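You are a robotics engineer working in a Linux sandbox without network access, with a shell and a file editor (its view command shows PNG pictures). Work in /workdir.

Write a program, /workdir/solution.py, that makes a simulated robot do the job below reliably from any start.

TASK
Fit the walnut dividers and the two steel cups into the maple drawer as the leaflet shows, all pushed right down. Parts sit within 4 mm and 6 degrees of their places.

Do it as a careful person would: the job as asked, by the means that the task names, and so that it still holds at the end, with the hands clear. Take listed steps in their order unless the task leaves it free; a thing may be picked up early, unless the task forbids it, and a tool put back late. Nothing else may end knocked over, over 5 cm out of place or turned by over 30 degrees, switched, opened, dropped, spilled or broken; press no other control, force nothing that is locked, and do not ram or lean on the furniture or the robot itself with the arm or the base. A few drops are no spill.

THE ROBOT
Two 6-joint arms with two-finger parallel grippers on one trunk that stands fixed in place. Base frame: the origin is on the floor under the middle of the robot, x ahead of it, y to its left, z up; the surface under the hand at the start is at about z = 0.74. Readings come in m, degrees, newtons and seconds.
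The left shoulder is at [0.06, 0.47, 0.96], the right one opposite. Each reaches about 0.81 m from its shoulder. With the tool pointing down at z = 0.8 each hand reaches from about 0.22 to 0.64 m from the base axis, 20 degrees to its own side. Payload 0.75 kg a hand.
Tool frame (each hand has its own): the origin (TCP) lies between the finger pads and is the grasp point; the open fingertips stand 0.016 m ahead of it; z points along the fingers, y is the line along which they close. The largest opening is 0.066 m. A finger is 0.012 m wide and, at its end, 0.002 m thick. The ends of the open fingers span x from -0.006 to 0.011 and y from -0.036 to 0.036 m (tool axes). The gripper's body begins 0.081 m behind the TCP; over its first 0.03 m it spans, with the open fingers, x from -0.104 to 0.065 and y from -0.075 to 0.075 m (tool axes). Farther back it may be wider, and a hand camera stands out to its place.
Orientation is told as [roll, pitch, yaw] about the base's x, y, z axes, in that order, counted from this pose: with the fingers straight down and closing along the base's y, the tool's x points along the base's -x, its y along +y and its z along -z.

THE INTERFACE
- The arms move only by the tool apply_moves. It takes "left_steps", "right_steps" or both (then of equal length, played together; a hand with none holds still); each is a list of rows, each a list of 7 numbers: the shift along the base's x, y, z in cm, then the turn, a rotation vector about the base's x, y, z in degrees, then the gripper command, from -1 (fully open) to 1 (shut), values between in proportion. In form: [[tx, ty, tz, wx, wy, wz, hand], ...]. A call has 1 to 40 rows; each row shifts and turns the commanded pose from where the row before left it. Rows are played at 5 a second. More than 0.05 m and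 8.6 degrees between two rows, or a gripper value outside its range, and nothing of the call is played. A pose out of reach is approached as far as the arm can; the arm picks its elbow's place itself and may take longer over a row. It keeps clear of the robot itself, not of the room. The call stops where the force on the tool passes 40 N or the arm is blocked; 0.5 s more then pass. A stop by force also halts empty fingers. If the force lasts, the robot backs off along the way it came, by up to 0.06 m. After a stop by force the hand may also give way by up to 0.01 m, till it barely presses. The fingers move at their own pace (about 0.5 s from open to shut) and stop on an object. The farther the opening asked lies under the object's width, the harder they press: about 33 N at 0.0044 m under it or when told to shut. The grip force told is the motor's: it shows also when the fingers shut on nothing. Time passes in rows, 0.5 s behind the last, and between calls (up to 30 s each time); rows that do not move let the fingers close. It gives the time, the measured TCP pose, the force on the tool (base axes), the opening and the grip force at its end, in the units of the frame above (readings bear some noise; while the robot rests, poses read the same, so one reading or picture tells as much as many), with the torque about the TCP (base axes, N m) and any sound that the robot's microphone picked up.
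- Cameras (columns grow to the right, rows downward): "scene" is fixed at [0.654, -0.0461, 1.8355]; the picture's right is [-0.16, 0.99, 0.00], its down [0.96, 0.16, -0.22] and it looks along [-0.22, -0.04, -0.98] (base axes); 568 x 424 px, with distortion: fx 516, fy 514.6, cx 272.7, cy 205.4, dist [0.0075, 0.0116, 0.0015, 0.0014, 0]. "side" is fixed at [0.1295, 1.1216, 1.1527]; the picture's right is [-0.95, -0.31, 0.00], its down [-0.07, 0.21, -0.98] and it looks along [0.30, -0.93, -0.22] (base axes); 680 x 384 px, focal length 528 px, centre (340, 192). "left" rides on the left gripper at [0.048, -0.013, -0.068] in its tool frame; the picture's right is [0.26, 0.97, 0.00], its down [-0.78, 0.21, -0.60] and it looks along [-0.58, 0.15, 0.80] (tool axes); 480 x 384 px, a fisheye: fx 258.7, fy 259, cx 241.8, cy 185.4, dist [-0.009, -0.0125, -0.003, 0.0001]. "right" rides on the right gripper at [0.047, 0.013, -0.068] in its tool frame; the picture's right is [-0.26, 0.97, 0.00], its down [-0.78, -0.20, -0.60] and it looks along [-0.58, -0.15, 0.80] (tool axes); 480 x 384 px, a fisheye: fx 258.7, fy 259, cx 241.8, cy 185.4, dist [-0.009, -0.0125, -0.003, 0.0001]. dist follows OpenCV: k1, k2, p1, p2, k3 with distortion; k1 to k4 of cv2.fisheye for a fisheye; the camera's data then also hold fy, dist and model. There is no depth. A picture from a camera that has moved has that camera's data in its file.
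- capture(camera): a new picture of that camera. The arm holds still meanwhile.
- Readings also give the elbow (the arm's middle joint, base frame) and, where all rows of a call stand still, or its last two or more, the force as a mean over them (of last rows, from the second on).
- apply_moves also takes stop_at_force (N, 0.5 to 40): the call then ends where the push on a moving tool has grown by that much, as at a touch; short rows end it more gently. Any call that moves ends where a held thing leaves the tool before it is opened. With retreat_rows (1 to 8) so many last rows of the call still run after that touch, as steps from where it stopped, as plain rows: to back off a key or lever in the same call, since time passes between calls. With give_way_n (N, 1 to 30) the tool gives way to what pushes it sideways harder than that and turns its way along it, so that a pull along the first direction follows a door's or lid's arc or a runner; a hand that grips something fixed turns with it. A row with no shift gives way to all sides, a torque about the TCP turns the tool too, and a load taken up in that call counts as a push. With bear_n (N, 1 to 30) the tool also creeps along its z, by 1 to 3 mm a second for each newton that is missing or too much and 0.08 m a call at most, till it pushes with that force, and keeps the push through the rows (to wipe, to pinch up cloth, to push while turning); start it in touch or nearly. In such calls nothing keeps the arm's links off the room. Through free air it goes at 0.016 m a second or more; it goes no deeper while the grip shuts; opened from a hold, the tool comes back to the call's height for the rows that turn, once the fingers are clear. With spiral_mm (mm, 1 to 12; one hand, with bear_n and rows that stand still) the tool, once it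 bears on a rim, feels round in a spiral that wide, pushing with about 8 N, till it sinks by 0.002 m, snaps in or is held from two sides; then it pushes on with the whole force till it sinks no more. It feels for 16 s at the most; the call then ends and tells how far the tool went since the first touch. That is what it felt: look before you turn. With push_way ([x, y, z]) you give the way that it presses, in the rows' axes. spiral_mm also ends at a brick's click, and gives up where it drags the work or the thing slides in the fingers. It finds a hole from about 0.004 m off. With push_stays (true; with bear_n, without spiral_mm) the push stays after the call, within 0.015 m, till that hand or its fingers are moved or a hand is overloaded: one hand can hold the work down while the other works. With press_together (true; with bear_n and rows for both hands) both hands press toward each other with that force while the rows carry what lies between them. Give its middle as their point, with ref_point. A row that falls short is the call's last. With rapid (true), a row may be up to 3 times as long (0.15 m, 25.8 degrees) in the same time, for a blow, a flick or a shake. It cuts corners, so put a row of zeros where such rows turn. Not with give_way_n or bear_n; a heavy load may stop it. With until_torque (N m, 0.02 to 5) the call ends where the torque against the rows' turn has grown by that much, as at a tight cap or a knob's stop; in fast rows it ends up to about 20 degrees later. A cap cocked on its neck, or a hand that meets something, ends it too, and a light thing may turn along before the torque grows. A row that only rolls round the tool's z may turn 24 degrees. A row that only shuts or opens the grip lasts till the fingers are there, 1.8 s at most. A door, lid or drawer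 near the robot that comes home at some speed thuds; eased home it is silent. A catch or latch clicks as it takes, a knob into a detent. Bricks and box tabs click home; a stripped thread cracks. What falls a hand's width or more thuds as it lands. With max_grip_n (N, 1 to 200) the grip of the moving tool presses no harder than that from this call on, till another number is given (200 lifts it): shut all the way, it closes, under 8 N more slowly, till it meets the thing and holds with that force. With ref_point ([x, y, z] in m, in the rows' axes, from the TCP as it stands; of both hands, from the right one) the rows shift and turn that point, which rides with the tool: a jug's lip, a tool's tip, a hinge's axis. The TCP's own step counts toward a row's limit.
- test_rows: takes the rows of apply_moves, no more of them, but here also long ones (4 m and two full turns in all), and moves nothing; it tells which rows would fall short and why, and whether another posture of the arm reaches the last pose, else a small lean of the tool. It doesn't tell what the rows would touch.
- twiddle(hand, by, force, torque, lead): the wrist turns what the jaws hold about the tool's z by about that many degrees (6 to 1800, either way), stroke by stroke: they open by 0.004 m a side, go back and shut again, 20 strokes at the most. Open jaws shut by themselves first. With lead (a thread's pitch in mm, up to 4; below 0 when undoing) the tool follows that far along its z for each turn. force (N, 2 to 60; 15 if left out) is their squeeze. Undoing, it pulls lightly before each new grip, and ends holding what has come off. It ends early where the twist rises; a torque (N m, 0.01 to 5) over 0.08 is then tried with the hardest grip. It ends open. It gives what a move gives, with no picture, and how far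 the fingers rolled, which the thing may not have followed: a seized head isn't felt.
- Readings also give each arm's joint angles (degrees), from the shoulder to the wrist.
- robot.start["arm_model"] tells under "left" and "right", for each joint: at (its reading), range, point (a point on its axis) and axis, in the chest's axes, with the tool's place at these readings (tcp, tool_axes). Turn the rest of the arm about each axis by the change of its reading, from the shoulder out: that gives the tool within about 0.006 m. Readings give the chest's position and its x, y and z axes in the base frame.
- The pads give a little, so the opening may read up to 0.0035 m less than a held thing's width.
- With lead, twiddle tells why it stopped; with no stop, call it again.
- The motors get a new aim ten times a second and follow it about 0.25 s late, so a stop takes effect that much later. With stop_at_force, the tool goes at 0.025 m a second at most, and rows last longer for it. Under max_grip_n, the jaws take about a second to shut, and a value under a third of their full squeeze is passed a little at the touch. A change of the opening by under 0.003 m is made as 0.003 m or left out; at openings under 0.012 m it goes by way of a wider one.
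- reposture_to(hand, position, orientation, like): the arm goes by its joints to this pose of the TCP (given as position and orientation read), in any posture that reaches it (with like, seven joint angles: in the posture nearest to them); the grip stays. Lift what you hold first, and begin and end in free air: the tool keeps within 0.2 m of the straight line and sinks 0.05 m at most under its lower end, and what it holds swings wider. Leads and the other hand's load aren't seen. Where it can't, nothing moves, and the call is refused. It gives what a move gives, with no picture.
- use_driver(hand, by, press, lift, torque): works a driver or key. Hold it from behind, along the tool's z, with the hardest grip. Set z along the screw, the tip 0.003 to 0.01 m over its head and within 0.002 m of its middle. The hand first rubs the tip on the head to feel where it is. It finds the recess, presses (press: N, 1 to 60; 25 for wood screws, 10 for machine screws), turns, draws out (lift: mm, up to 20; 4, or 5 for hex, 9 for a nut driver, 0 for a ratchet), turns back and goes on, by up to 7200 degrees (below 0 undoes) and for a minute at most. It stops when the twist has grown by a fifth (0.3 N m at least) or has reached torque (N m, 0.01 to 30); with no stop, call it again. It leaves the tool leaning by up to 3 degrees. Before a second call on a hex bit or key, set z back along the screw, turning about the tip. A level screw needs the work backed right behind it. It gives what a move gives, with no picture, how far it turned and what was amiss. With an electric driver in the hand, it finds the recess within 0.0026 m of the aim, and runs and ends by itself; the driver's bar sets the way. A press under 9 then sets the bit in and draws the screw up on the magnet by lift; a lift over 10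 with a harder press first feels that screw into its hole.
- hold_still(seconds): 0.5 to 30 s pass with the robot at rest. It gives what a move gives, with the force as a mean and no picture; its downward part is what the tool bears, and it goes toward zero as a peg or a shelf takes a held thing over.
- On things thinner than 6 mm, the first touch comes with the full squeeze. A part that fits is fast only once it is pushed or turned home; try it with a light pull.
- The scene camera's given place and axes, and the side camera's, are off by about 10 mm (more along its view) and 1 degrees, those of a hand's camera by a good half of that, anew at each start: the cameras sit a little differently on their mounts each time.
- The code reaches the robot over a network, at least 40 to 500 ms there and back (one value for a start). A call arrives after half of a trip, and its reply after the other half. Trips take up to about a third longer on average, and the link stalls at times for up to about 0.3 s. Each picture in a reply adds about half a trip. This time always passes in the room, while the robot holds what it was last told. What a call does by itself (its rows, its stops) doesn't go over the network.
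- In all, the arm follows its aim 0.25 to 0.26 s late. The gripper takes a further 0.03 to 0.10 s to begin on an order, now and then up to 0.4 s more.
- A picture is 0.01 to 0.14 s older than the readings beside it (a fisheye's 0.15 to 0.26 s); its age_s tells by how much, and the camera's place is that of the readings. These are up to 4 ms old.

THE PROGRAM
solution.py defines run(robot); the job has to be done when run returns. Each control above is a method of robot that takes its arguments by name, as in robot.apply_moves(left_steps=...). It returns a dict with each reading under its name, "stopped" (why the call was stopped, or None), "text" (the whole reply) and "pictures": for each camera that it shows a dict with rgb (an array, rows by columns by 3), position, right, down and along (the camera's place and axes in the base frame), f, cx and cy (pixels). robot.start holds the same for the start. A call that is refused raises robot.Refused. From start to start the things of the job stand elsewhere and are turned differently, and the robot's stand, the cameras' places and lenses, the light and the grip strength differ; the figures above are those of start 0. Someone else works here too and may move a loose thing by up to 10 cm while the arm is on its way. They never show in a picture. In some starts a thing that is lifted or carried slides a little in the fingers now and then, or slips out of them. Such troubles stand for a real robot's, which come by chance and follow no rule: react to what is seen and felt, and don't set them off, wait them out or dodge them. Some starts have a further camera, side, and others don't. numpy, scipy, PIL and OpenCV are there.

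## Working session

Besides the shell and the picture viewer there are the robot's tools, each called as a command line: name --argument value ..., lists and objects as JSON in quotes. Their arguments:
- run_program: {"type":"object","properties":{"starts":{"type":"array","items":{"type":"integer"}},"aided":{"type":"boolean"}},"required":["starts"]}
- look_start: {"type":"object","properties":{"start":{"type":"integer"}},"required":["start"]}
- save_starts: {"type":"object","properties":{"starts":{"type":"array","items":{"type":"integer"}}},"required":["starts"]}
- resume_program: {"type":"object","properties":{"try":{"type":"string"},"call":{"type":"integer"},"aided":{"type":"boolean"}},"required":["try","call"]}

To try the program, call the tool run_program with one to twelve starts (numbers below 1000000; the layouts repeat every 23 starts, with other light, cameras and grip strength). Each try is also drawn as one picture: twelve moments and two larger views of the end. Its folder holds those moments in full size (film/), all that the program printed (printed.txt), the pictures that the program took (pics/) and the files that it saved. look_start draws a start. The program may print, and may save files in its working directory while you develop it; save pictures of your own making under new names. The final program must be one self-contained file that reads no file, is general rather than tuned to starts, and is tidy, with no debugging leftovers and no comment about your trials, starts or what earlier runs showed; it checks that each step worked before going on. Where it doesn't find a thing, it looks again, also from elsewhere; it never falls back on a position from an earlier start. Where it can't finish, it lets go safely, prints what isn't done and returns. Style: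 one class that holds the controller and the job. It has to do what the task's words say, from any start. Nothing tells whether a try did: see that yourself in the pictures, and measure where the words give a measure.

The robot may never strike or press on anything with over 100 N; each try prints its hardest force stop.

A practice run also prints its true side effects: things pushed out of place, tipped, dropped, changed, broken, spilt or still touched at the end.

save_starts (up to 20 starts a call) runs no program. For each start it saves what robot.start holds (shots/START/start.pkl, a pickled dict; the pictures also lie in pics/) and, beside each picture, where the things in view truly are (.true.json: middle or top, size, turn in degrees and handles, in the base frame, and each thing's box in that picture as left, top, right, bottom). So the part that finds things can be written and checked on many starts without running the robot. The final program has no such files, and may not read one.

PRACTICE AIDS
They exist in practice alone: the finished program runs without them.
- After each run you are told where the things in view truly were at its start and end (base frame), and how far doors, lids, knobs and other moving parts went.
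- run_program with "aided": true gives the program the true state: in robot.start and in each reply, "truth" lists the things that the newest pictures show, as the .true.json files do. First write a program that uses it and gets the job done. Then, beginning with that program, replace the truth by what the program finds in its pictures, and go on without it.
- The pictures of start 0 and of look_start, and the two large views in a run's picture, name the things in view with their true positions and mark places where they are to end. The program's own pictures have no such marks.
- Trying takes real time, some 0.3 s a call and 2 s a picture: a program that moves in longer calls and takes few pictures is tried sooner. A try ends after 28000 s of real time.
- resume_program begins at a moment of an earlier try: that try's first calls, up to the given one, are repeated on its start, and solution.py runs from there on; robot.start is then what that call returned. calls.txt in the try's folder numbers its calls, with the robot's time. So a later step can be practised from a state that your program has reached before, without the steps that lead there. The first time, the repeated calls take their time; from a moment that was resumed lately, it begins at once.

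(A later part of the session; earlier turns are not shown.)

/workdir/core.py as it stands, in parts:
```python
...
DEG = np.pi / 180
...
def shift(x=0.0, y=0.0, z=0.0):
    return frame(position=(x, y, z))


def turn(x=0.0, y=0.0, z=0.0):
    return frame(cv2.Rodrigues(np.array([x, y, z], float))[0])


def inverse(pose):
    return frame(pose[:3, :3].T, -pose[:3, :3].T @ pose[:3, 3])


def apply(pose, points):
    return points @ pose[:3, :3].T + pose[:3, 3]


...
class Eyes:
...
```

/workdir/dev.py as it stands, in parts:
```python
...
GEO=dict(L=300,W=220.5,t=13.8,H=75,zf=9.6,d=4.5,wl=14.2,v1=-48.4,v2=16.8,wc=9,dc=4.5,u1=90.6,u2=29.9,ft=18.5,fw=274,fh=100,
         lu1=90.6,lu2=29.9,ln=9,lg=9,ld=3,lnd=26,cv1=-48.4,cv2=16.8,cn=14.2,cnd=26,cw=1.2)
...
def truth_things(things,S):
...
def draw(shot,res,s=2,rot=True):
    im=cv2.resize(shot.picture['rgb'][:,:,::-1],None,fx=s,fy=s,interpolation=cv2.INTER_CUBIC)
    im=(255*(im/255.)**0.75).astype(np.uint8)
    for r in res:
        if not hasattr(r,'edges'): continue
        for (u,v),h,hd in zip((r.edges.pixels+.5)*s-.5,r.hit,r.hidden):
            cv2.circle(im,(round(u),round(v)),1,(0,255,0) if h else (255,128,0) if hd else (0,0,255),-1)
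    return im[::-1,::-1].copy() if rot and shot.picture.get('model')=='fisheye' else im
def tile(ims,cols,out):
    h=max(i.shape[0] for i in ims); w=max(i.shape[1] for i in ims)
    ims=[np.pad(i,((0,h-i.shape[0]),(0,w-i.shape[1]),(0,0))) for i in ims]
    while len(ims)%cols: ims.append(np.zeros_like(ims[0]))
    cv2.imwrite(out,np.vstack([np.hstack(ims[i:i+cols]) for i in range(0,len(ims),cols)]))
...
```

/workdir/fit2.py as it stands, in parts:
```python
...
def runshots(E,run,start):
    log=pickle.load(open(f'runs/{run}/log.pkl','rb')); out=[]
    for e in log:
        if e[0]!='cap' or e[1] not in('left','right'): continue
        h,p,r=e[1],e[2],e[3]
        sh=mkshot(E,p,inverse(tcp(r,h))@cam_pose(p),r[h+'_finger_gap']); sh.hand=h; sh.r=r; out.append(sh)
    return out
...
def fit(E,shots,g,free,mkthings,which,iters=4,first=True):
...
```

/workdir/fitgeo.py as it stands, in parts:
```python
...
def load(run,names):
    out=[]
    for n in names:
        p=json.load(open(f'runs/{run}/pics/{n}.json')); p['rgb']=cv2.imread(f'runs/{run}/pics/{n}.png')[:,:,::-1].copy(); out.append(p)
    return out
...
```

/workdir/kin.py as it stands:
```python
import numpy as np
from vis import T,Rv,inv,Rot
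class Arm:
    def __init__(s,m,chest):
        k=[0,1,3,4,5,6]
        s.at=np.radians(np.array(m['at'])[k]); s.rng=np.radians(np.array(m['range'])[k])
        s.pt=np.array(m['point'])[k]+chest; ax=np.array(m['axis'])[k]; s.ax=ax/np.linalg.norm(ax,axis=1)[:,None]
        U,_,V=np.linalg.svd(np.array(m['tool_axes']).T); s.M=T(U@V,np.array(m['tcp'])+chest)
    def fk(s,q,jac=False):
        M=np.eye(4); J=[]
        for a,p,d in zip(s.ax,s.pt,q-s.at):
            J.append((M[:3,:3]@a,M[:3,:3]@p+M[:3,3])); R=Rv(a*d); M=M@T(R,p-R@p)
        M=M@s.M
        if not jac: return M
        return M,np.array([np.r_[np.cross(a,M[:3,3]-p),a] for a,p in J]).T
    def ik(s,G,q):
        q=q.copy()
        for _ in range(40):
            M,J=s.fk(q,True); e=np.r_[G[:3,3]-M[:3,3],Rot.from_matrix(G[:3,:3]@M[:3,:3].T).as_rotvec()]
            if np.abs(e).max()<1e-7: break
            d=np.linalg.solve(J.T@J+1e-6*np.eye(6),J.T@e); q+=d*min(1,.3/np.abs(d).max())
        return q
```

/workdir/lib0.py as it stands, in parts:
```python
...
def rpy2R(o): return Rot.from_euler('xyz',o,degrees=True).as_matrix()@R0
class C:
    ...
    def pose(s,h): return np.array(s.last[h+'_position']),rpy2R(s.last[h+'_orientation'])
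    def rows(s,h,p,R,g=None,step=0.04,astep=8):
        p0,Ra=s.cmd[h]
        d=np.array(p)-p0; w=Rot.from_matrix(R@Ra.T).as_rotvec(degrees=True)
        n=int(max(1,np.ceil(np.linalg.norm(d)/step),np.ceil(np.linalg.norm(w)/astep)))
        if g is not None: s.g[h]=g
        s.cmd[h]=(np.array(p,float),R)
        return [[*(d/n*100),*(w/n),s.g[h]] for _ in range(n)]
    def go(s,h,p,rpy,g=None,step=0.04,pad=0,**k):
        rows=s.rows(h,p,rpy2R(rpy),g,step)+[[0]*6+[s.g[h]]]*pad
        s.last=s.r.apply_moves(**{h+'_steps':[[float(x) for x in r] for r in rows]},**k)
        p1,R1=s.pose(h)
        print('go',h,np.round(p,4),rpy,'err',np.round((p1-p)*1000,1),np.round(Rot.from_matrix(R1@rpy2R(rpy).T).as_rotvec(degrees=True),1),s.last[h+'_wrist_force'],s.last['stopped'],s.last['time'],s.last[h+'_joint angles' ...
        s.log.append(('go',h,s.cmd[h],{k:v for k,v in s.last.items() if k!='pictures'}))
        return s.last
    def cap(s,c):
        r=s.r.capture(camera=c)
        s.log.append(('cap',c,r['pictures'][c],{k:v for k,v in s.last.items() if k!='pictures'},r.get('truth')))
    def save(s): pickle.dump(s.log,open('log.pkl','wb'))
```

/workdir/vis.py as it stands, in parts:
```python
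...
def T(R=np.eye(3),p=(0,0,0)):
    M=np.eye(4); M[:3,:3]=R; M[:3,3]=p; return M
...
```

View /workdir/tmp/m.png

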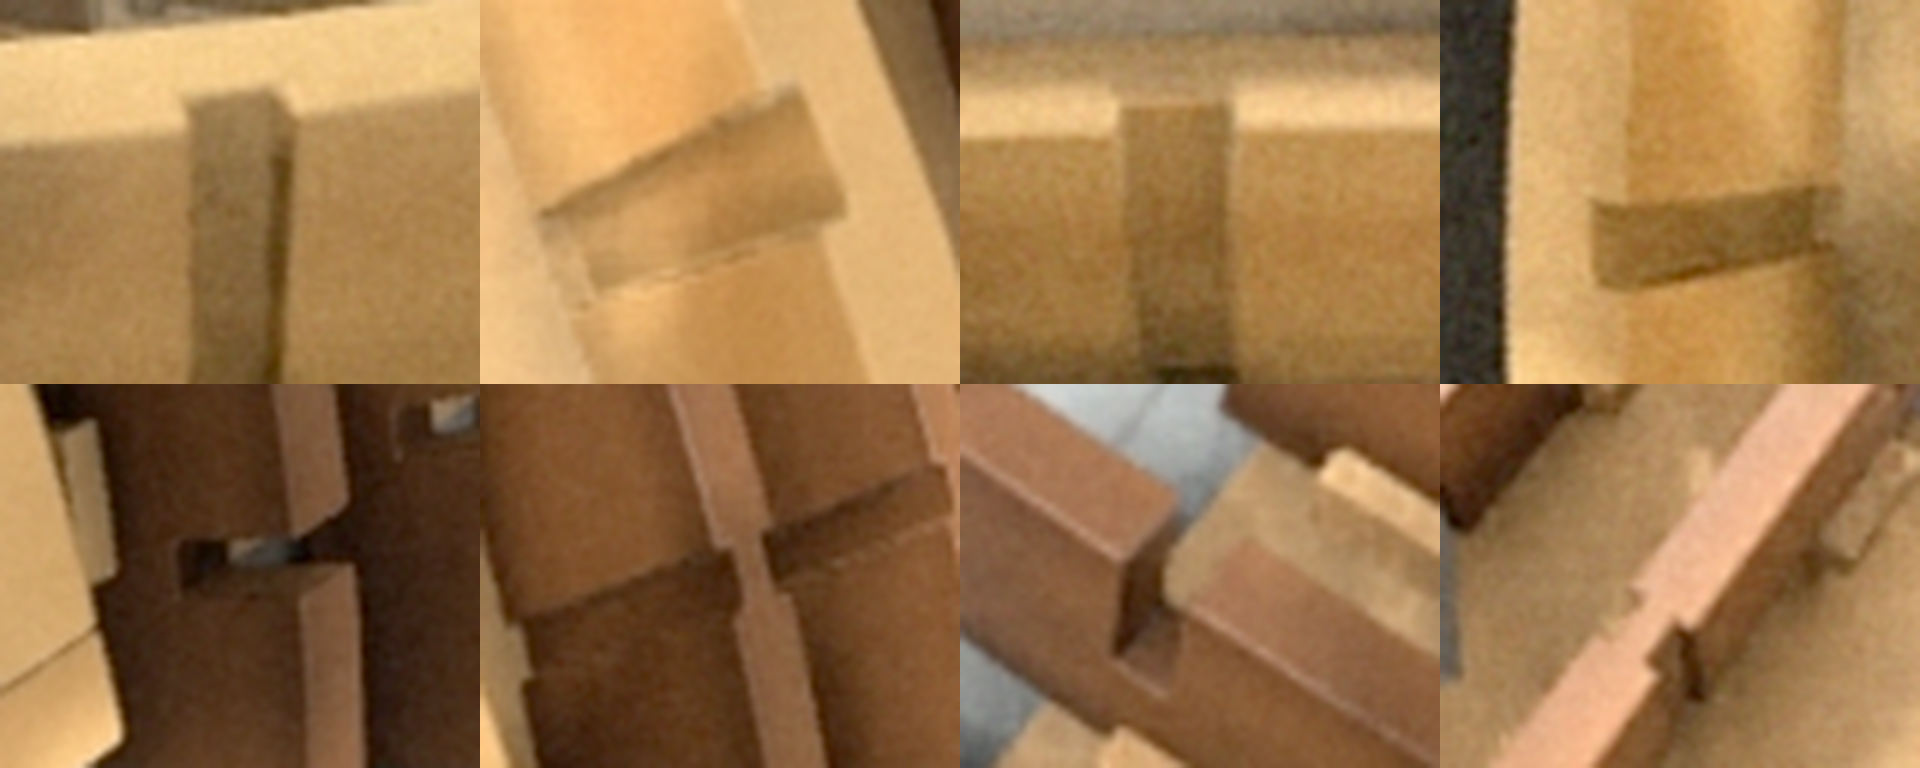

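```bash
cd /workdir && cat > t_rack.py <<'EOF'
from dev import *
for s in range(23):
    th=json.load(open(f'shots/{s}/pics/000_scene.true.json'))['things']
    line=''
    for rn,names in(('long divider rest',('long divider','notched cross divider')),('short divider rest',('medium divider','short divider'))):
        r=[t for t in th if t['name']==rn]
        if not r: line+=' none'; continue
        r=r[0]; P=shift(*r['centre'])@turn(z=r['yaw']*DEG)
        line+=' | %4d '%r['yaw']+str(r['size'])
        for t in th:
            if t['name'] in names: 
                q=apply(inverse(P),np.array(t['centre']))*1000; line+=' %s(%d,%d,%d)'%(t['name'][0],round(q[0]),round(q[1]),t['yaw']-r['yaw'])
    print(s,line)
EOF
python t_rack.py
```

```text
0  none |  -89 [0.091, 0.22, 0.019] m(27,56,90) s(27,-69,90) m(-28,55,90) s(-28,-70,90)
1  |  -87 [0.2, 0.21, 0.019] l(-80,0,90) n(26,1,90) l(-27,0,90) n(78,1,90) |  -94 [0.091, 0.22, 0.019] m(27,55,90) s(27,-69,90) m(-28,55,90) s(-28,-69,90)
2  |  -88 [0.2, 0.21, 0.019] l(-80,0,90) n(26,0,90) l(-27,0,90) n(79,0,90) |  -93 [0.091, 0.22, 0.019] m(26,55,90) s(28,-70,90) m(-28,55,90) s(-27,-71,90)
3  |  -89 [0.2, 0.21, 0.019] l(-80,0,90) n(26,0,90) l(-27,-1,90) n(79,0,90) |  -89 [0.091, 0.22, 0.019] m(27,56,90) s(27,-69,90) m(-28,55,90) s(-28,-70,90)
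4  |  -94 [0.2, 0.21, 0.019] l(-80,-1,90) n(26,0,90) l(-27,0,90) n(79,1,90) | -108 [0.091, 0.22, 0.019] m(27,55,90) s(27,-70,90) m(-27,55,90) s(-28,-70,90)
5  |  -87 [0.2, 0.21, 0.019] l(-80,0,90) n(26,0,90) l(-27,0,90) n(79,0,90) |  -90 [0.091, 0.22, 0.019] m(28,55,90) s(28,-70,90) m(-27,55,90) s(-27,-70,90)
6  |  -85 [0.2, 0.21, 0.019] l(-79,-1,90) n(26,0,90) l(-26,-1,90) n(79,0,90) | -124 [0.091, 0.22, 0.019] m(27,55,90) s(28,-70,90) m(-28,54,90) s(-27,-70,90)
7  |  -93 [0.2, 0.21, 0.019] l(-80,0,90) n(26,0,90) l(-27,1,90) n(79,0,90) |  -96 [0.091, 0.22, 0.019] m(26,55,90) s(27,-70,90) m(-28,55,90) s(-28,-70,90)
8  |  -96 [0.2, 0.21, 0.019] l(-80,1,90) n(26,0,90) l(-27,0,90) n(80,-1,90) |  -82 [0.091, 0.22, 0.019] m(28,55,90) s(26,-70,90) m(-28,55,90) s(-28,-70,90)
9  |  -98 [0.2, 0.21, 0.019] l(-80,0,90) n(26,1,90) l(-27,0,90) n(79,0,90) |  -89 [0.091, 0.22, 0.019] m(28,55,90) s(28,-70,90) m(-27,54,90) s(-27,-71,90)
10  none none
11  |  -95 [0.2, 0.21, 0.019] l(-80,-1,90) n(26,0,90) l(-27,0,90) n(79,0,90) |  -94 [0.091, 0.22, 0.019] m(27,55,90) s(28,-69,90) m(-28,55,90) s(-26,-70,90)
12  |  -92 [0.2, 0.21, 0.019] l(-80,0,90) n(26,0,90) l(-27,0,90) n(79,0,90) | -104 [0.091, 0.22, 0.019] m(27,55,90) s(27,-70,90) m(-27,56,90) s(-29,-69,90)
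13  |  -79 [0.2, 0.21, 0.019] l(-81,-1,90) n(25,0,90) l(-28,-1,90) n(78,0,90) |  -84 [0.091, 0.22, 0.019] m(27,55,90) s(27,-70,90) m(-27,55,90) s(-28,-69,90)
14  |  -89 [0.2, 0.21, 0.019] l(-80,-1,90) n(26,0,90) l(-27,-1,90) n(79,0,90) |  -77 [0.091, 0.22, 0.019] m(28,55,90) s(28,-70,90) m(-26,54,90) s(-27,-70,90)
15  |  -91 [0.2, 0.21, 0.019] l(-80,1,90) n(26,0,90) l(-27,1,90) n(79,-1,90) | -111 [0.091, 0.22, 0.019] m(28,55,90) s(28,-71,90) m(-27,55,90) s(-28,-71,90)
16  |  -94 [0.2, 0.21, 0.019] l(-80,-1,90) n(25,0,90) l(-27,-1,90) n(78,0,90) | -118 [0.091, 0.22, 0.019] m(28,54,90) s(27,-70,90) m(-28,54,90) s(-27,-70,90)
17  |  -89 [0.2, 0.21, 0.019] l(-80,-1,90) n(26,0,90) l(-27,-1,90) n(79,0,90) |  -96 [0.091, 0.22, 0.019] m(27,55,90) s(28,-71,90) m(-28,54,90) s(-27,-70,90)
18  |  -95 [0.2, 0.21, 0.019] l(-80,0,90) n(25,0,90) l(-27,1,90) n(78,1,90) |  -88 [0.091, 0.22, 0.019] m(28,55,90) s(29,-70,90) m(-27,55,90) s(-26,-70,90)
19  none |  -93 [0.091, 0.22, 0.019] m(28,55,90) s(28,-70,90) m(-27,55,90) s(-27,-71,90)
20  |  -88 [0.2, 0.21, 0.019] l(-80,0,90) n(26,0,90) l(-27,0,90) n(79,1,90) |  -86 [0.091, 0.22, 0.019] m(27,55,90) s(28,-70,90) m(-28,54,90) s(-27,-70,90)
21  |  -87 [0.2, 0.21, 0.019] l(-80,-1,90) n(26,0,90) l(-27,-1,90) n(79,0,90) |  -89 [0.091, 0.22, 0.019] m(27,56,90) s(28,-69,90) m(-28,55,90) s(-27,-70,90)
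22  |  -86 [0.2, 0.21, 0.019] l(-80,0,90) n(26,0,90) l(-27,0,90) n(79,0,90) | -117 [0.091, 0.22, 0.019] m(28,55,90) s(28,-70,90) m(-27,55,90) s(-27,-70,90)
```

```bash
cd /workdir && cat > fit3.py <<'EOF'
from fit2 import *
E=Eyes(); g,poses=pickle.load(open('tmp/geo2.pkl','rb')); g.update(lu1=91.3,lu2=30.1,cv1=-49.1,cv2=18.9,cn=13.6,ln=8.8,lg=8.7); E.geo=g
shots=runshots(E,'004_start8',8)
for s,p in zip(shots,poses): s.pose=p
th=json.load(open('shots/8/pics/000_scene.true.json'))['things']
R=shift(.415,-.327,.771)@turn(z=-96*DEG)
def mk(sh,S):
    return [Record(kind=k,shape=S[k],pose=R@shift(x*MM)@turn(z=90*DEG)) for k,x in(('long',-79.7),('long',-26.9),('cross',25.9),('cross',78.8))]+truth_things(th,S)[:1]
sel=[shots[k] for k in (0,1,2,8,9,10,11,12,13,14,15,16)]
g=fit(E,sel,g,['lu1','lu2','ln','lg','ld','lnd','cv1','cv2','cn','cnd'],mk,[0,1,2,3],iters=6)
print([(round(s.res.share,2),s.res.count) for s in sel])
tile([draw(shots[k],[shots[k].res],2) for k in (10,12,13,14)],2,'tmp/m.png')
EOF
python fit3.py
```

```text
5555 med 0.230 {'lu1': 91.74, 'lu2': 30.09, 'ln': 8.51, 'lg': 8.51, 'ld': 2.96, 'lnd': 25.73, 'cv1': -49.59, 'cv2': 18.75, 'cn': 13.81, 'cnd': 26.07}
5596 med 0.227 {'lu1': 91.94, 'lu2': 30.1, 'ln': 8.37, 'lg': 8.44, 'ld': 2.96, 'lnd': 25.57, 'cv1': -49.8, 'cv2': 18.6, 'cn': 13.99, 'cnd': 26.08}
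5624 med 0.222 {'lu1': 92.02, 'lu2': 30.11, 'ln': 8.29, 'lg': 8.42, 'ld': 2.94, 'lnd': 25.35, 'cv1': -49.86, 'cv2': 18.6, 'cn': 14.02, 'cnd': 26.09}
5620 med 0.222 {'lu1': 92.06, 'lu2': 30.12, 'ln': 8.26, 'lg': 8.42, 'ld': 2.94, 'lnd': 24.95, 'cv1': -49.85, 'cv2': 18.6, 'cn': 14.03, 'cnd': 26.07}
5635 med 0.223 {'lu1': 92.07, 'lu2': 30.12, 'ln': 8.26, 'lg': 8.41, 'ld': 2.94, 'lnd': 24.37, 'cv1': -49.85, 'cv2': 18.61, 'cn': 14.03, 'cnd': 26.06}
5616 med 0.227 {'lu1': 92.09, 'lu2': 30.13, 'ln': 8.28, 'lg': 8.41, 'ld': 2.94, 'lnd': 24.07, 'cv1': -49.86, 'cv2': 18.61, 'cn': 14.05, 'cnd': 26.06}
sd {'lu1': 0.07, 'lu2': 0.05, 'ln': 0.09, 'lg': 0.08, 'ld': 0.05, 'lnd': 0.26, 'cv1': 0.14, 'cv2': 0.12, 'cn': 0.17, 'cnd': 0.17}
[(np.float64(0.84), 494), (np.float64(0.9), 317), (np.float64(0.92), 393), (np.float64(0.82), 414), (np.float64(0.8), 649), (np.float64(0.81), 663), (np.float64(0.87), 443), (np.float64(0.81), 346), (np.float64(0.83), 511), (np.float64(0.75), 510), (np.float64(0.78), 552), (np.float64(0.74), 324)]
```

View /workdir/tmp/m.png

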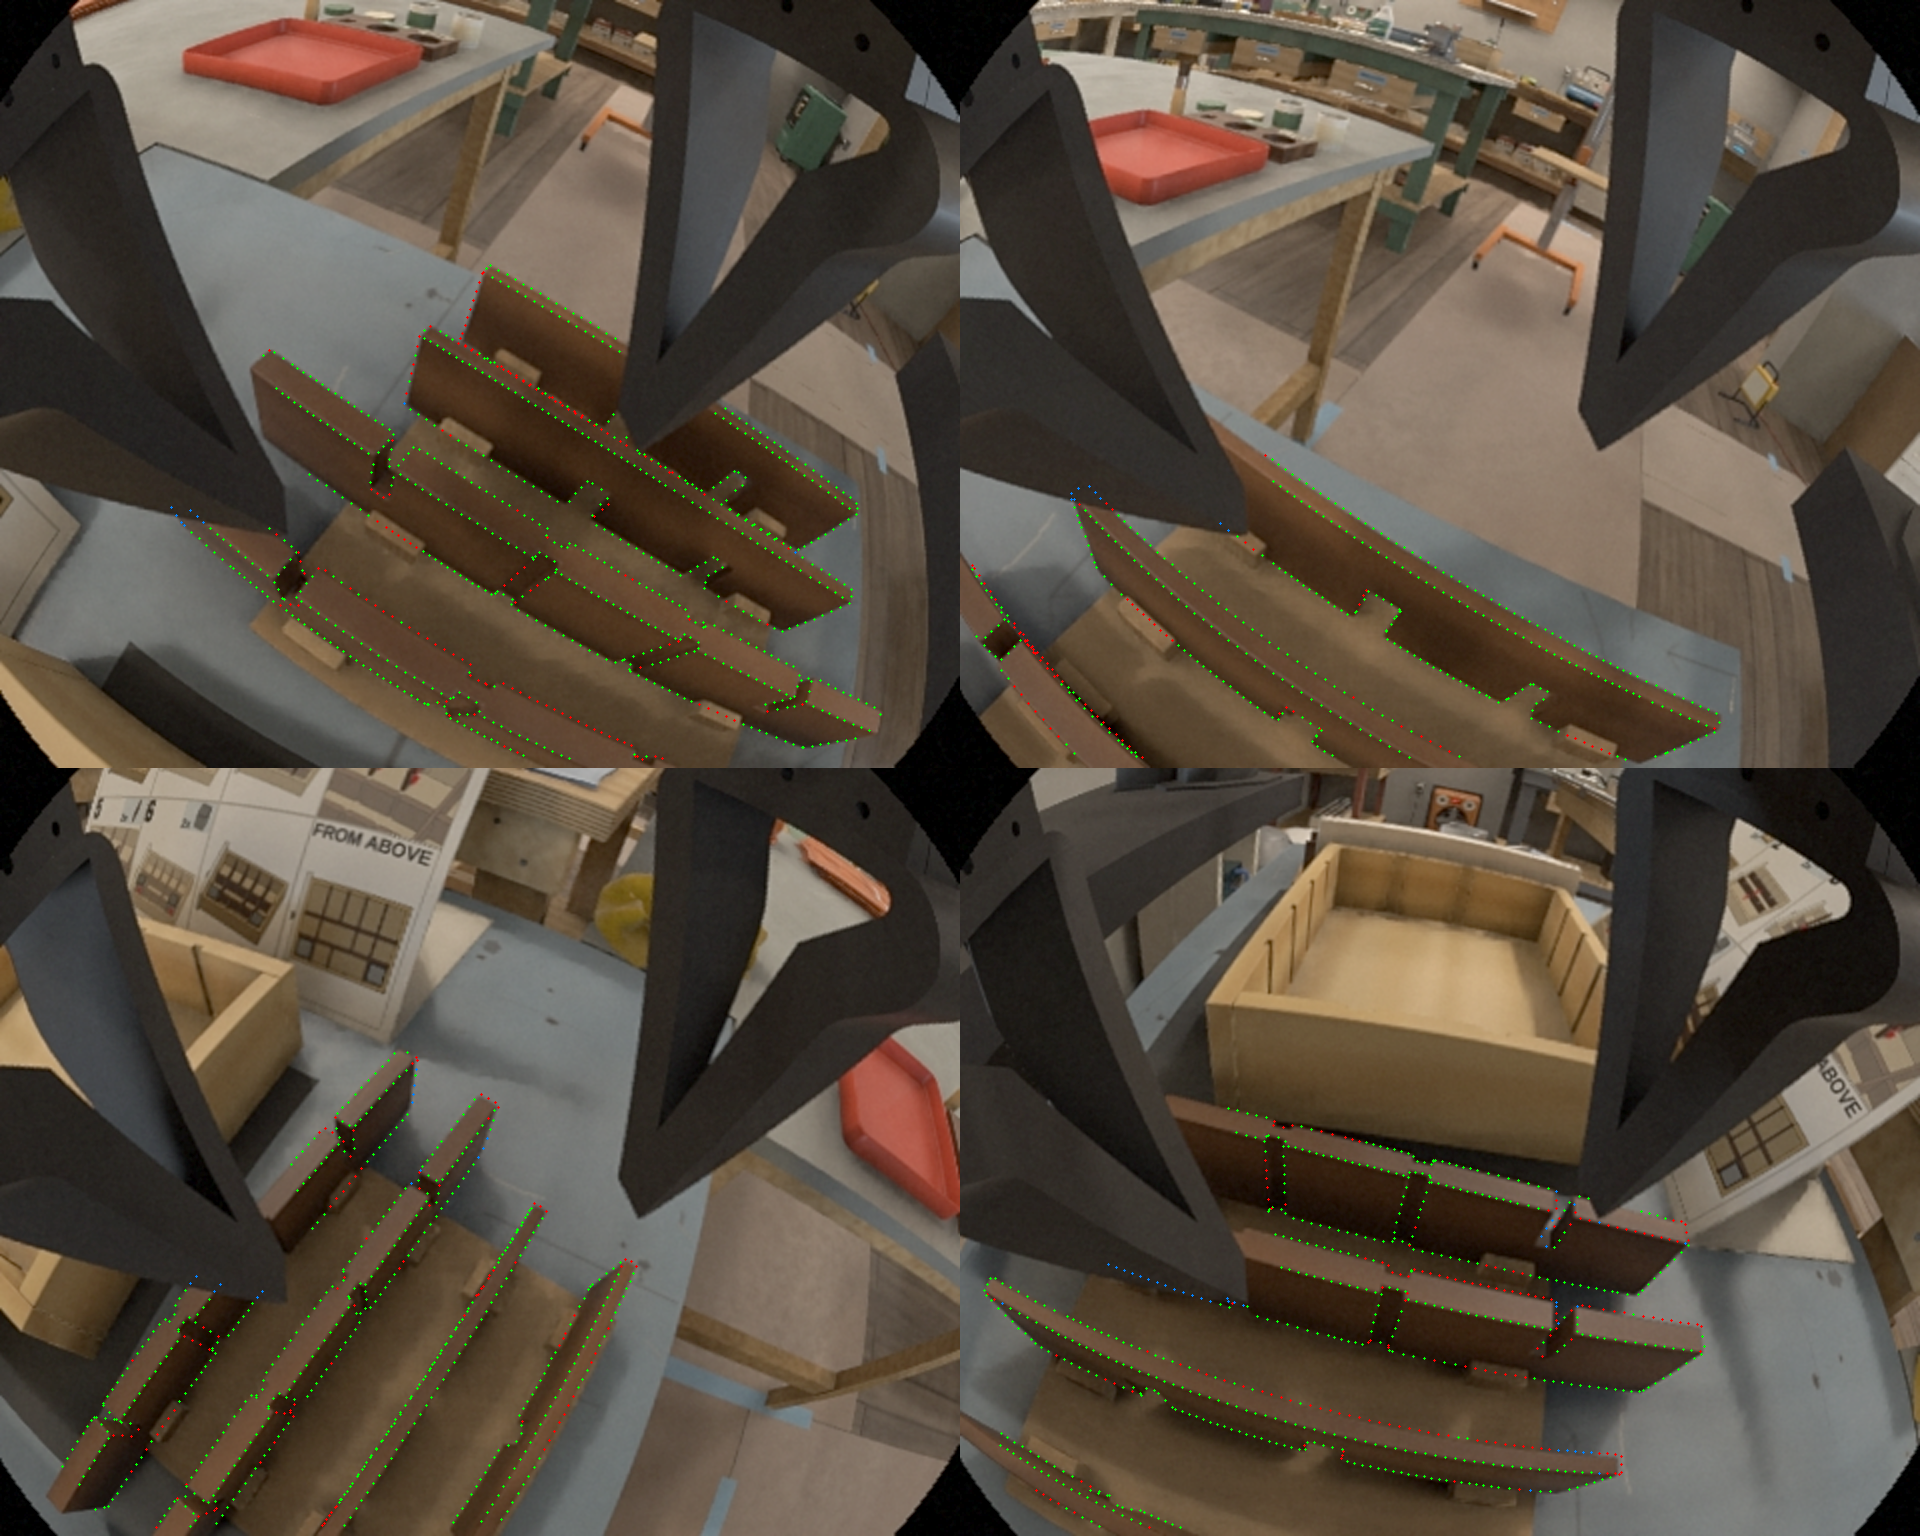

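```bash
cd /workdir
cat > expA.py <<'EOF'
def run(robot):
    import time
    c=C(robot); h='right'
    A=Arm(robot.start['arm_model'][h],np.array([0,0,.96]))
    c.cmd[h]=(c.cmd[h][0],rpy2R([0,0,0]))
    c.go('left',[0.33,0.3,1.04],[0,0,0])
    print(robot.test_rows(right_steps=[[0,0,0,0,0,0,-1]])['text'])
    c.go(h,[0.42,-0.085,0.93],[0,14,-90],pad=1)
    c.go(h,[0.42,-0.085,0.90],[0,14,-90],pad=1)
    print(c.last['text'])
    q0=A.ik(T(c.cmd[h][1],c.cmd[h][0]),np.radians(np.array(c.last[h+'_joint angles'])[[0,1,3,4,5,6]]))
    out=[]
    def step(q,tag):
        M=A.fk(q); rows=c.rows(h,M[:3,3],M[:3,:3])
        c.last=robot.apply_moves(right_steps=[[float(x) for x in r] for r in rows])
        p,R=c.pose(h); qm=A.ik(T(R,p),q)
        out.append((tag,q.copy(),qm,{k:v for k,v in c.last.items() if k!='pictures'}))
    t0=time.time()
    for j,amp in enumerate([0.8,2.4,2.4,1.6,1.6,1.6]):
        for k,f in enumerate([.5,1,.875,.75,.625,.5,.25,0,-.25,-.5,-1,-.875,-.75,-.625,-.5,-.25,0]):
            q=q0.copy(); q[j]+=np.radians(amp*f); step(q,(j,f))
            if k in(1,7,10,16): c.cap(h); out.append(('pic',len(c.log)-1))
    print('real',time.time()-t0)
    for k in range(3):
        c.last=robot.hold_still(seconds=3); p,R=c.pose(h); out.append((('hold',k),q0,A.ik(T(R,p),q0),{k:v for k,v in c.last.items() if k!='pictures'}))
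    for k in range(3):
        c.last=robot.reposture_to(hand=h,position=[0.42,-0.085,0.90],orientation=[0,14,-90]); p,R=c.pose(h); out.append((('rep',k),q0,A.ik(T(R,p),q0),{k:v for k,v in c.last.items() if k!='pictures'}))
        print(c.last['text'])
    for f in(1,-1):
        q=q0+np.radians(f*np.array([1,2.4,-2.4,2,2,2])); step(q,('all',f))
    pickle.dump(out,open('out.pkl','wb')); c.save()
EOF
(cat lib0.py; sed -n '1,9p' vis.py; sed '1,2d' kin.py; cat expA.py) > solution.py; python -c "import solution"
```

```text
(no output)
```

run_program --starts '[8,31]'

```text
start 8: the program ran to its end; ended at 132 s after 138 calls; force stops 0; side effects: none; picture: runs/006_start8/film.png
truly, at the start (base frame, m): maple drawer middle [0.459, 0.001, 0.79], turned -88.0 degrees; long divider middle [0.424, -0.248, 0.771], turned -6.0 degrees; notched cross divider middle [0.412, -0.353, 0.771], turned -6.0 degrees; medium divider middle [0.441, 0.241, 0.771], turned 8.0 degrees; short divider middle [0.317, 0.225, 0.771], turned 8.0 degrees; square steel cup middle [0.563, 0.313, 0.776], turned -48.0 degrees; long divider middle [0.418, -0.3, 0.771], turned -6.0 degrees; notched cross divider middle [0.406, -0.406, 0.771], turned -6.0 degrees; medium divider middle [0.434, 0.296, 0.771], turned 8.0 degrees; short divider middle [0.31, 0.279, 0.771], turned 8.0 degrees; square steel cup middle [0.474, 0.381, 0.776], turned 67.0 degrees; short divider rest middle [0.383, 0.261, 0.749], turned -82.0 degrees; long divider rest middle [0.415, -0.327, 0.749], turned -96.0 degrees; drawer leaflet middle [0.714, -0.02, 0.873], turned -90.0 degrees
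truly, at the end (base frame, m): maple drawer middle [0.459, 0.001, 0.79], turned -88.0 degrees; long divider middle [0.424, -0.248, 0.771], turned -6.0 degrees; notched cross divider middle [0.412, -0.353, 0.771], turned -6.0 degrees; medium divider middle [0.441, 0.241, 0.771], turned 8.0 degrees; short divider middle [0.317, 0.225, 0.771], turned 8.0 degrees; square steel cup middle [0.563, 0.313, 0.776], turned -48.0 degrees; long divider middle [0.418, -0.3, 0.771], turned -6.0 degrees; notched cross divider middle [0.406, -0.406, 0.771], turned -6.0 degrees; medium divider middle [0.434, 0.296, 0.771], turned 8.0 degrees; short divider middle [0.31, 0.279, 0.771], turned 8.0 degrees; square steel cup middle [0.474, 0.381, 0.776], turned 67.0 degrees; long divider rest middle [0.415, -0.327, 0.749], turned -96.0 degrees; drawer leaflet middle [0.714, -0.02, 0.873], turned -90.0 degrees; short divider rest middle [0.383, 0.261, 0.749], turned -82.0 degrees
_force: [0.0, 0.9, 1.3]
right_moment: [-0.07, 0.01, 0.03]
right_finger_gap: 0.066
right_gripper_force: 0.0
right_joint angles: [43.2, 31.2, 0.0, 75.6, 10.8, 64.5, 129.1]
right_elbow: [0.2101, -0.3289, 1.186]
right joints allow a turn about the tool's z of: [40.0, -300.0]
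chest position: [-0.0001, 0.0, 0.9599]
chest axes: [[1.0, 0.0, 0.0], [0.0, 1.0, 0.0], [0.0, 0.0, 1.0]]
real 84.44758892059326
time: 128.0
left_position: [0.3297, 0.299, 1.0411]
left_orientation: [-0.2, 0.0, 0.1]
left_wrist_force: [-0.7, -0.2, 0.9]
left_moment: [0.0, -0.01, 0.01]
left_finger_gap: 0.066
left_gripper_force: 0.1
left_joint angles: [32.3, -7.5, 0.0, 102.2, 0.2, 85.2, 32.3]
left_elbow: [0.0768, 0.4601, 1.265]
right_position: [0.4188, -0.0855, 0.8958]
right_orientation: [-0.3, 13.5, -89.9]
right_wrist_force: [0.7, 0.8, 1.5]
right_moment: [-0.06, 0.03, 0.03]
right_finger_gap: 0.066
right_gripper_force: 0.0
right_joint angles: [43.2, 31.8, 0.0, 76.4, 11.3, 63.1, 128.7]
right_elbow: [0.2118, -0.3269, 1.184]
chest position: [-0.0001, 0.0, 0.9599]
chest axes: [[1.0, 0.0, 0.0], [0.0, 1.0, 0.0], [0.0, 0.0, 1.0]]
time: 128.9
left_position: [0.3297, 0.299, 1.0411]
left_orientation: [-0.2, 0.0, 0.1]
left_wrist_force: [0.1, -0.6, -0.7]
left_moment: [0.0, 0.03, 0.02]
left_finger_gap: 0.066
left_gripper_force: 0.2
left_joint angles: [32.3, -7.5, 0.0, 102.2, 0.2, 85.2, 32.3]
left_elbow: [0.0768, 0.4601, 1.265]
right_position: [0.4186, -0.086, 0.8946]
right_orientation: [-0.4, 13.5, -90.0]
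right_wrist_force: [1.1, 0.4, 1.2]
right_moment: [-0.07, 0.0, 0.04]
right_finger_gap: 0.066
right_gripper_force: 0.2
right_joint angles: [43.2, 31.8, 0.0, 76.6, 11.3, 63.0, 128.7]
right_elbow: [0.2118, -0.3269, 1.184]
chest position: [-0.0001, 0.0, 0.9599]
chest axes: [[1.0, 0.0, 0.0], [0.0, 1.0, 0.0], [0.0, 0.0, 1.0]]
time: 129.9
left_position: [0.3297, 0.299, 1.0411]
left_orientation: [-0.2, 0.0, 0.1]
left_wrist_force: [0.0, -0.3, -0.6]
left_moment: [-0.02, -0.03, 0.02]
left_finger_gap: 0.066
left_gripper_force: 0.2
left_joint angles: [32.3, -7.5, 0.0, 102.2, 0.2, 85.2, 32.3]
left_elbow: [0.0768, 0.4601, 1.265]
right_position: [0.4185, -0.0861, 0.8944]
right_orientation: [-0.4, 13.4, -90.0]
right_wrist_force: [-0.3, 0.4, 2.0]
right_moment: [-0.08, 0.04, 0.0]
right_finger_gap: 0.066
right_gripper_force: 0.0
right_joint angles: [43.2, 31.8, 0.0, 76.6, 11.3, 63.0, 128.7]
right_elbow: [0.2118, -0.3269, 1.184]
chest position: [-0.0001, 0.0, 0.9599]
chest axes: [[1.0, 0.0, 0.0], [0.0, 1.0, 0.0], [0.0, 0.0, 1.0]]

start 31: the program ran to its end; ended at 121 s after 138 calls; force stops 0; side effects: none; picture: runs/006_start31/film.png
truly, at the start (base frame, m): maple drawer middle [0.459, 0.001, 0.79], turned -88.0 degrees; long divider middle [0.424, -0.248, 0.771], turned -6.0 degrees; notched cross divider middle [0.412, -0.353, 0.771], turned -6.0 degrees; medium divider middle [0.441, 0.241, 0.771], turned 8.0 degrees; short divider middle [0.317, 0.225, 0.771], turned 8.0 degrees; square steel cup middle [0.563, 0.313, 0.776], turned -48.0 degrees; long divider middle [0.418, -0.3, 0.771], turned -6.0 degrees; notched cross divider middle [0.406, -0.406, 0.771], turned -6.0 degrees; medium divider middle [0.434, 0.296, 0.771], turned 8.0 degrees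; short divider middle [0.31, 0.279, 0.771], turned 8.0 degrees; square steel cup middle [0.474, 0.381, 0.776], turned 67.0 degrees; long divider rest middle [0.415, -0.327, 0.749], turned -96.0 degrees; short divider rest middle [0.383, 0.261, 0.749], turned -82.0 degrees; drawer leaflet middle [0.714, -0.02, 0.873], turned -90.0 degrees
truly, at the end (base frame, m): maple drawer middle [0.459, 0.001, 0.79], turned -88.0 degrees; long divider middle [0.424, -0.248, 0.771], turned -6.0 degrees; notched cross divider middle [0.412, -0.353, 0.771], turned -6.0 degrees; medium divider middle [0.441, 0.241, 0.771], turned 8.0 degrees; short divider middle [0.317, 0.225, 0.771], turned 8.0 degrees; square steel cup middle [0.563, 0.313, 0.776], turned -48.0 degrees; long divider middle [0.418, -0.3, 0.771], turned -6.0 degrees; notched cross divider middle [0.406, -0.406, 0.771], turned -6.0 degrees; medium divider middle [0.434, 0.296, 0.771], turned 8.0 degrees; short divider middle [0.31, 0.279, 0.771], turned 8.0 degrees; square steel cup middle [0.474, 0.381, 0.776], turned 67.0 degrees; long divider rest middle [0.415, -0.327, 0.749], turned -96.0 degrees; drawer leaflet middle [0.714, -0.02, 0.873], turned -90.0 degrees; short divider rest middle [0.383, 0.261, 0.749], turned -82.0 degrees
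rist_force: [-1.4, 0.3, 2.0]
right_moment: [-0.03, 0.0, 0.05]
right_finger_gap: 0.066
right_gripper_force: 0.0
right_joint angles: [43.2, 31.2, 0.0, 75.4, 10.9, 64.5, 129.1]
right_elbow: [0.2108, -0.329, 1.1859]
right joints allow a turn about the tool's z of: [40.0, -300.0]
chest position: [0.0001, -0.0, 0.96]
chest axes: [[1.0, 0.0, 0.0], [0.0, 1.0, 0.0], [0.0, 0.0, 1.0]]
real 77.44929003715515
time: 117.1
left_position: [0.3297, 0.3011, 1.0411]
left_orientation: [-0.3, 0.1, -0.1]
left_wrist_force: [-0.1, 0.0, 0.0]
left_moment: [-0.01, 0.04, -0.04]
left_finger_gap: 0.066
left_gripper_force: 0.0
left_joint angles: [31.9, -7.6, 0.0, 102.3, 0.3, 85.3, 31.7]
left_elbow: [0.076, 0.4599, 1.265]
right_position: [0.4185, -0.0862, 0.893]
right_orientation: [-0.6, 13.3, -90.0]
right_wrist_force: [0.4, 1.3, 0.4]
right_moment: [-0.04, -0.03, 0.02]
right_finger_gap: 0.066
right_gripper_force: 0.1
right_joint angles: [43.1, 32.0, 0.0, 76.5, 11.3, 63.1, 128.7]
right_elbow: [0.2131, -0.3271, 1.183]
chest position: [0.0001, -0.0, 0.96]
chest axes: [[1.0, 0.0, 0.0], [0.0, 1.0, 0.0], [0.0, 0.0, 1.0]]
time: 118.0
left_position: [0.3297, 0.3011, 1.0411]
left_orientation: [-0.3, 0.1, -0.1]
left_wrist_force: [0.7, -0.4, 0.3]
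left_moment: [-0.02, 0.0, 0.03]
left_finger_gap: 0.066
left_gripper_force: 0.1
left_joint angles: [31.9, -7.6, 0.0, 102.3, 0.3, 85.3, 31.7]
left_elbow: [0.076, 0.4599, 1.265]
right_position: [0.4186, -0.0863, 0.8926]
right_orientation: [-0.5, 13.4, -90.1]
right_wrist_force: [1.0, 0.2, 0.7]
right_moment: [-0.08, 0.02, 0.01]
right_finger_gap: 0.066
right_gripper_force: 0.0
right_joint angles: [43.1, 32.0, 0.0, 76.6, 11.4, 62.9, 128.7]
right_elbow: [0.2131, -0.3271, 1.183]
chest position: [0.0001, -0.0, 0.96]
chest axes: [[1.0, 0.0, 0.0], [0.0, 1.0, 0.0], [0.0, 0.0, 1.0]]
time: 118.9
left_position: [0.3297, 0.3011, 1.0411]
left_orientation: [-0.3, 0.1, -0.1]
left_wrist_force: [0.5, 0.2, 0.2]
left_moment: [0.04, -0.02, -0.01]
left_finger_gap: 0.066
left_gripper_force: 0.0
left_joint angles: [31.9, -7.6, 0.0, 102.3, 0.3, 85.3, 31.7]
left_elbow: [0.076, 0.4599, 1.265]
right_position: [0.4184, -0.0861, 0.8924]
right_orientation: [-0.6, 13.3, -90.1]
right_wrist_force: [0.5, 0.7, 0.4]
right_moment: [-0.08, 0.03, 0.03]
right_finger_gap: 0.066
right_gripper_force: 0.0
right_joint angles: [43.1, 32.0, 0.0, 76.7, 11.4, 62.9, 128.7]
right_elbow: [0.2131, -0.3271, 1.183]
chest position: [0.0001, -0.0, 0.96]
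chest axes: [[1.0, 0.0, 0.0], [0.0, 1.0, 0.0], [0.0, 0.0, 1.0]]
```

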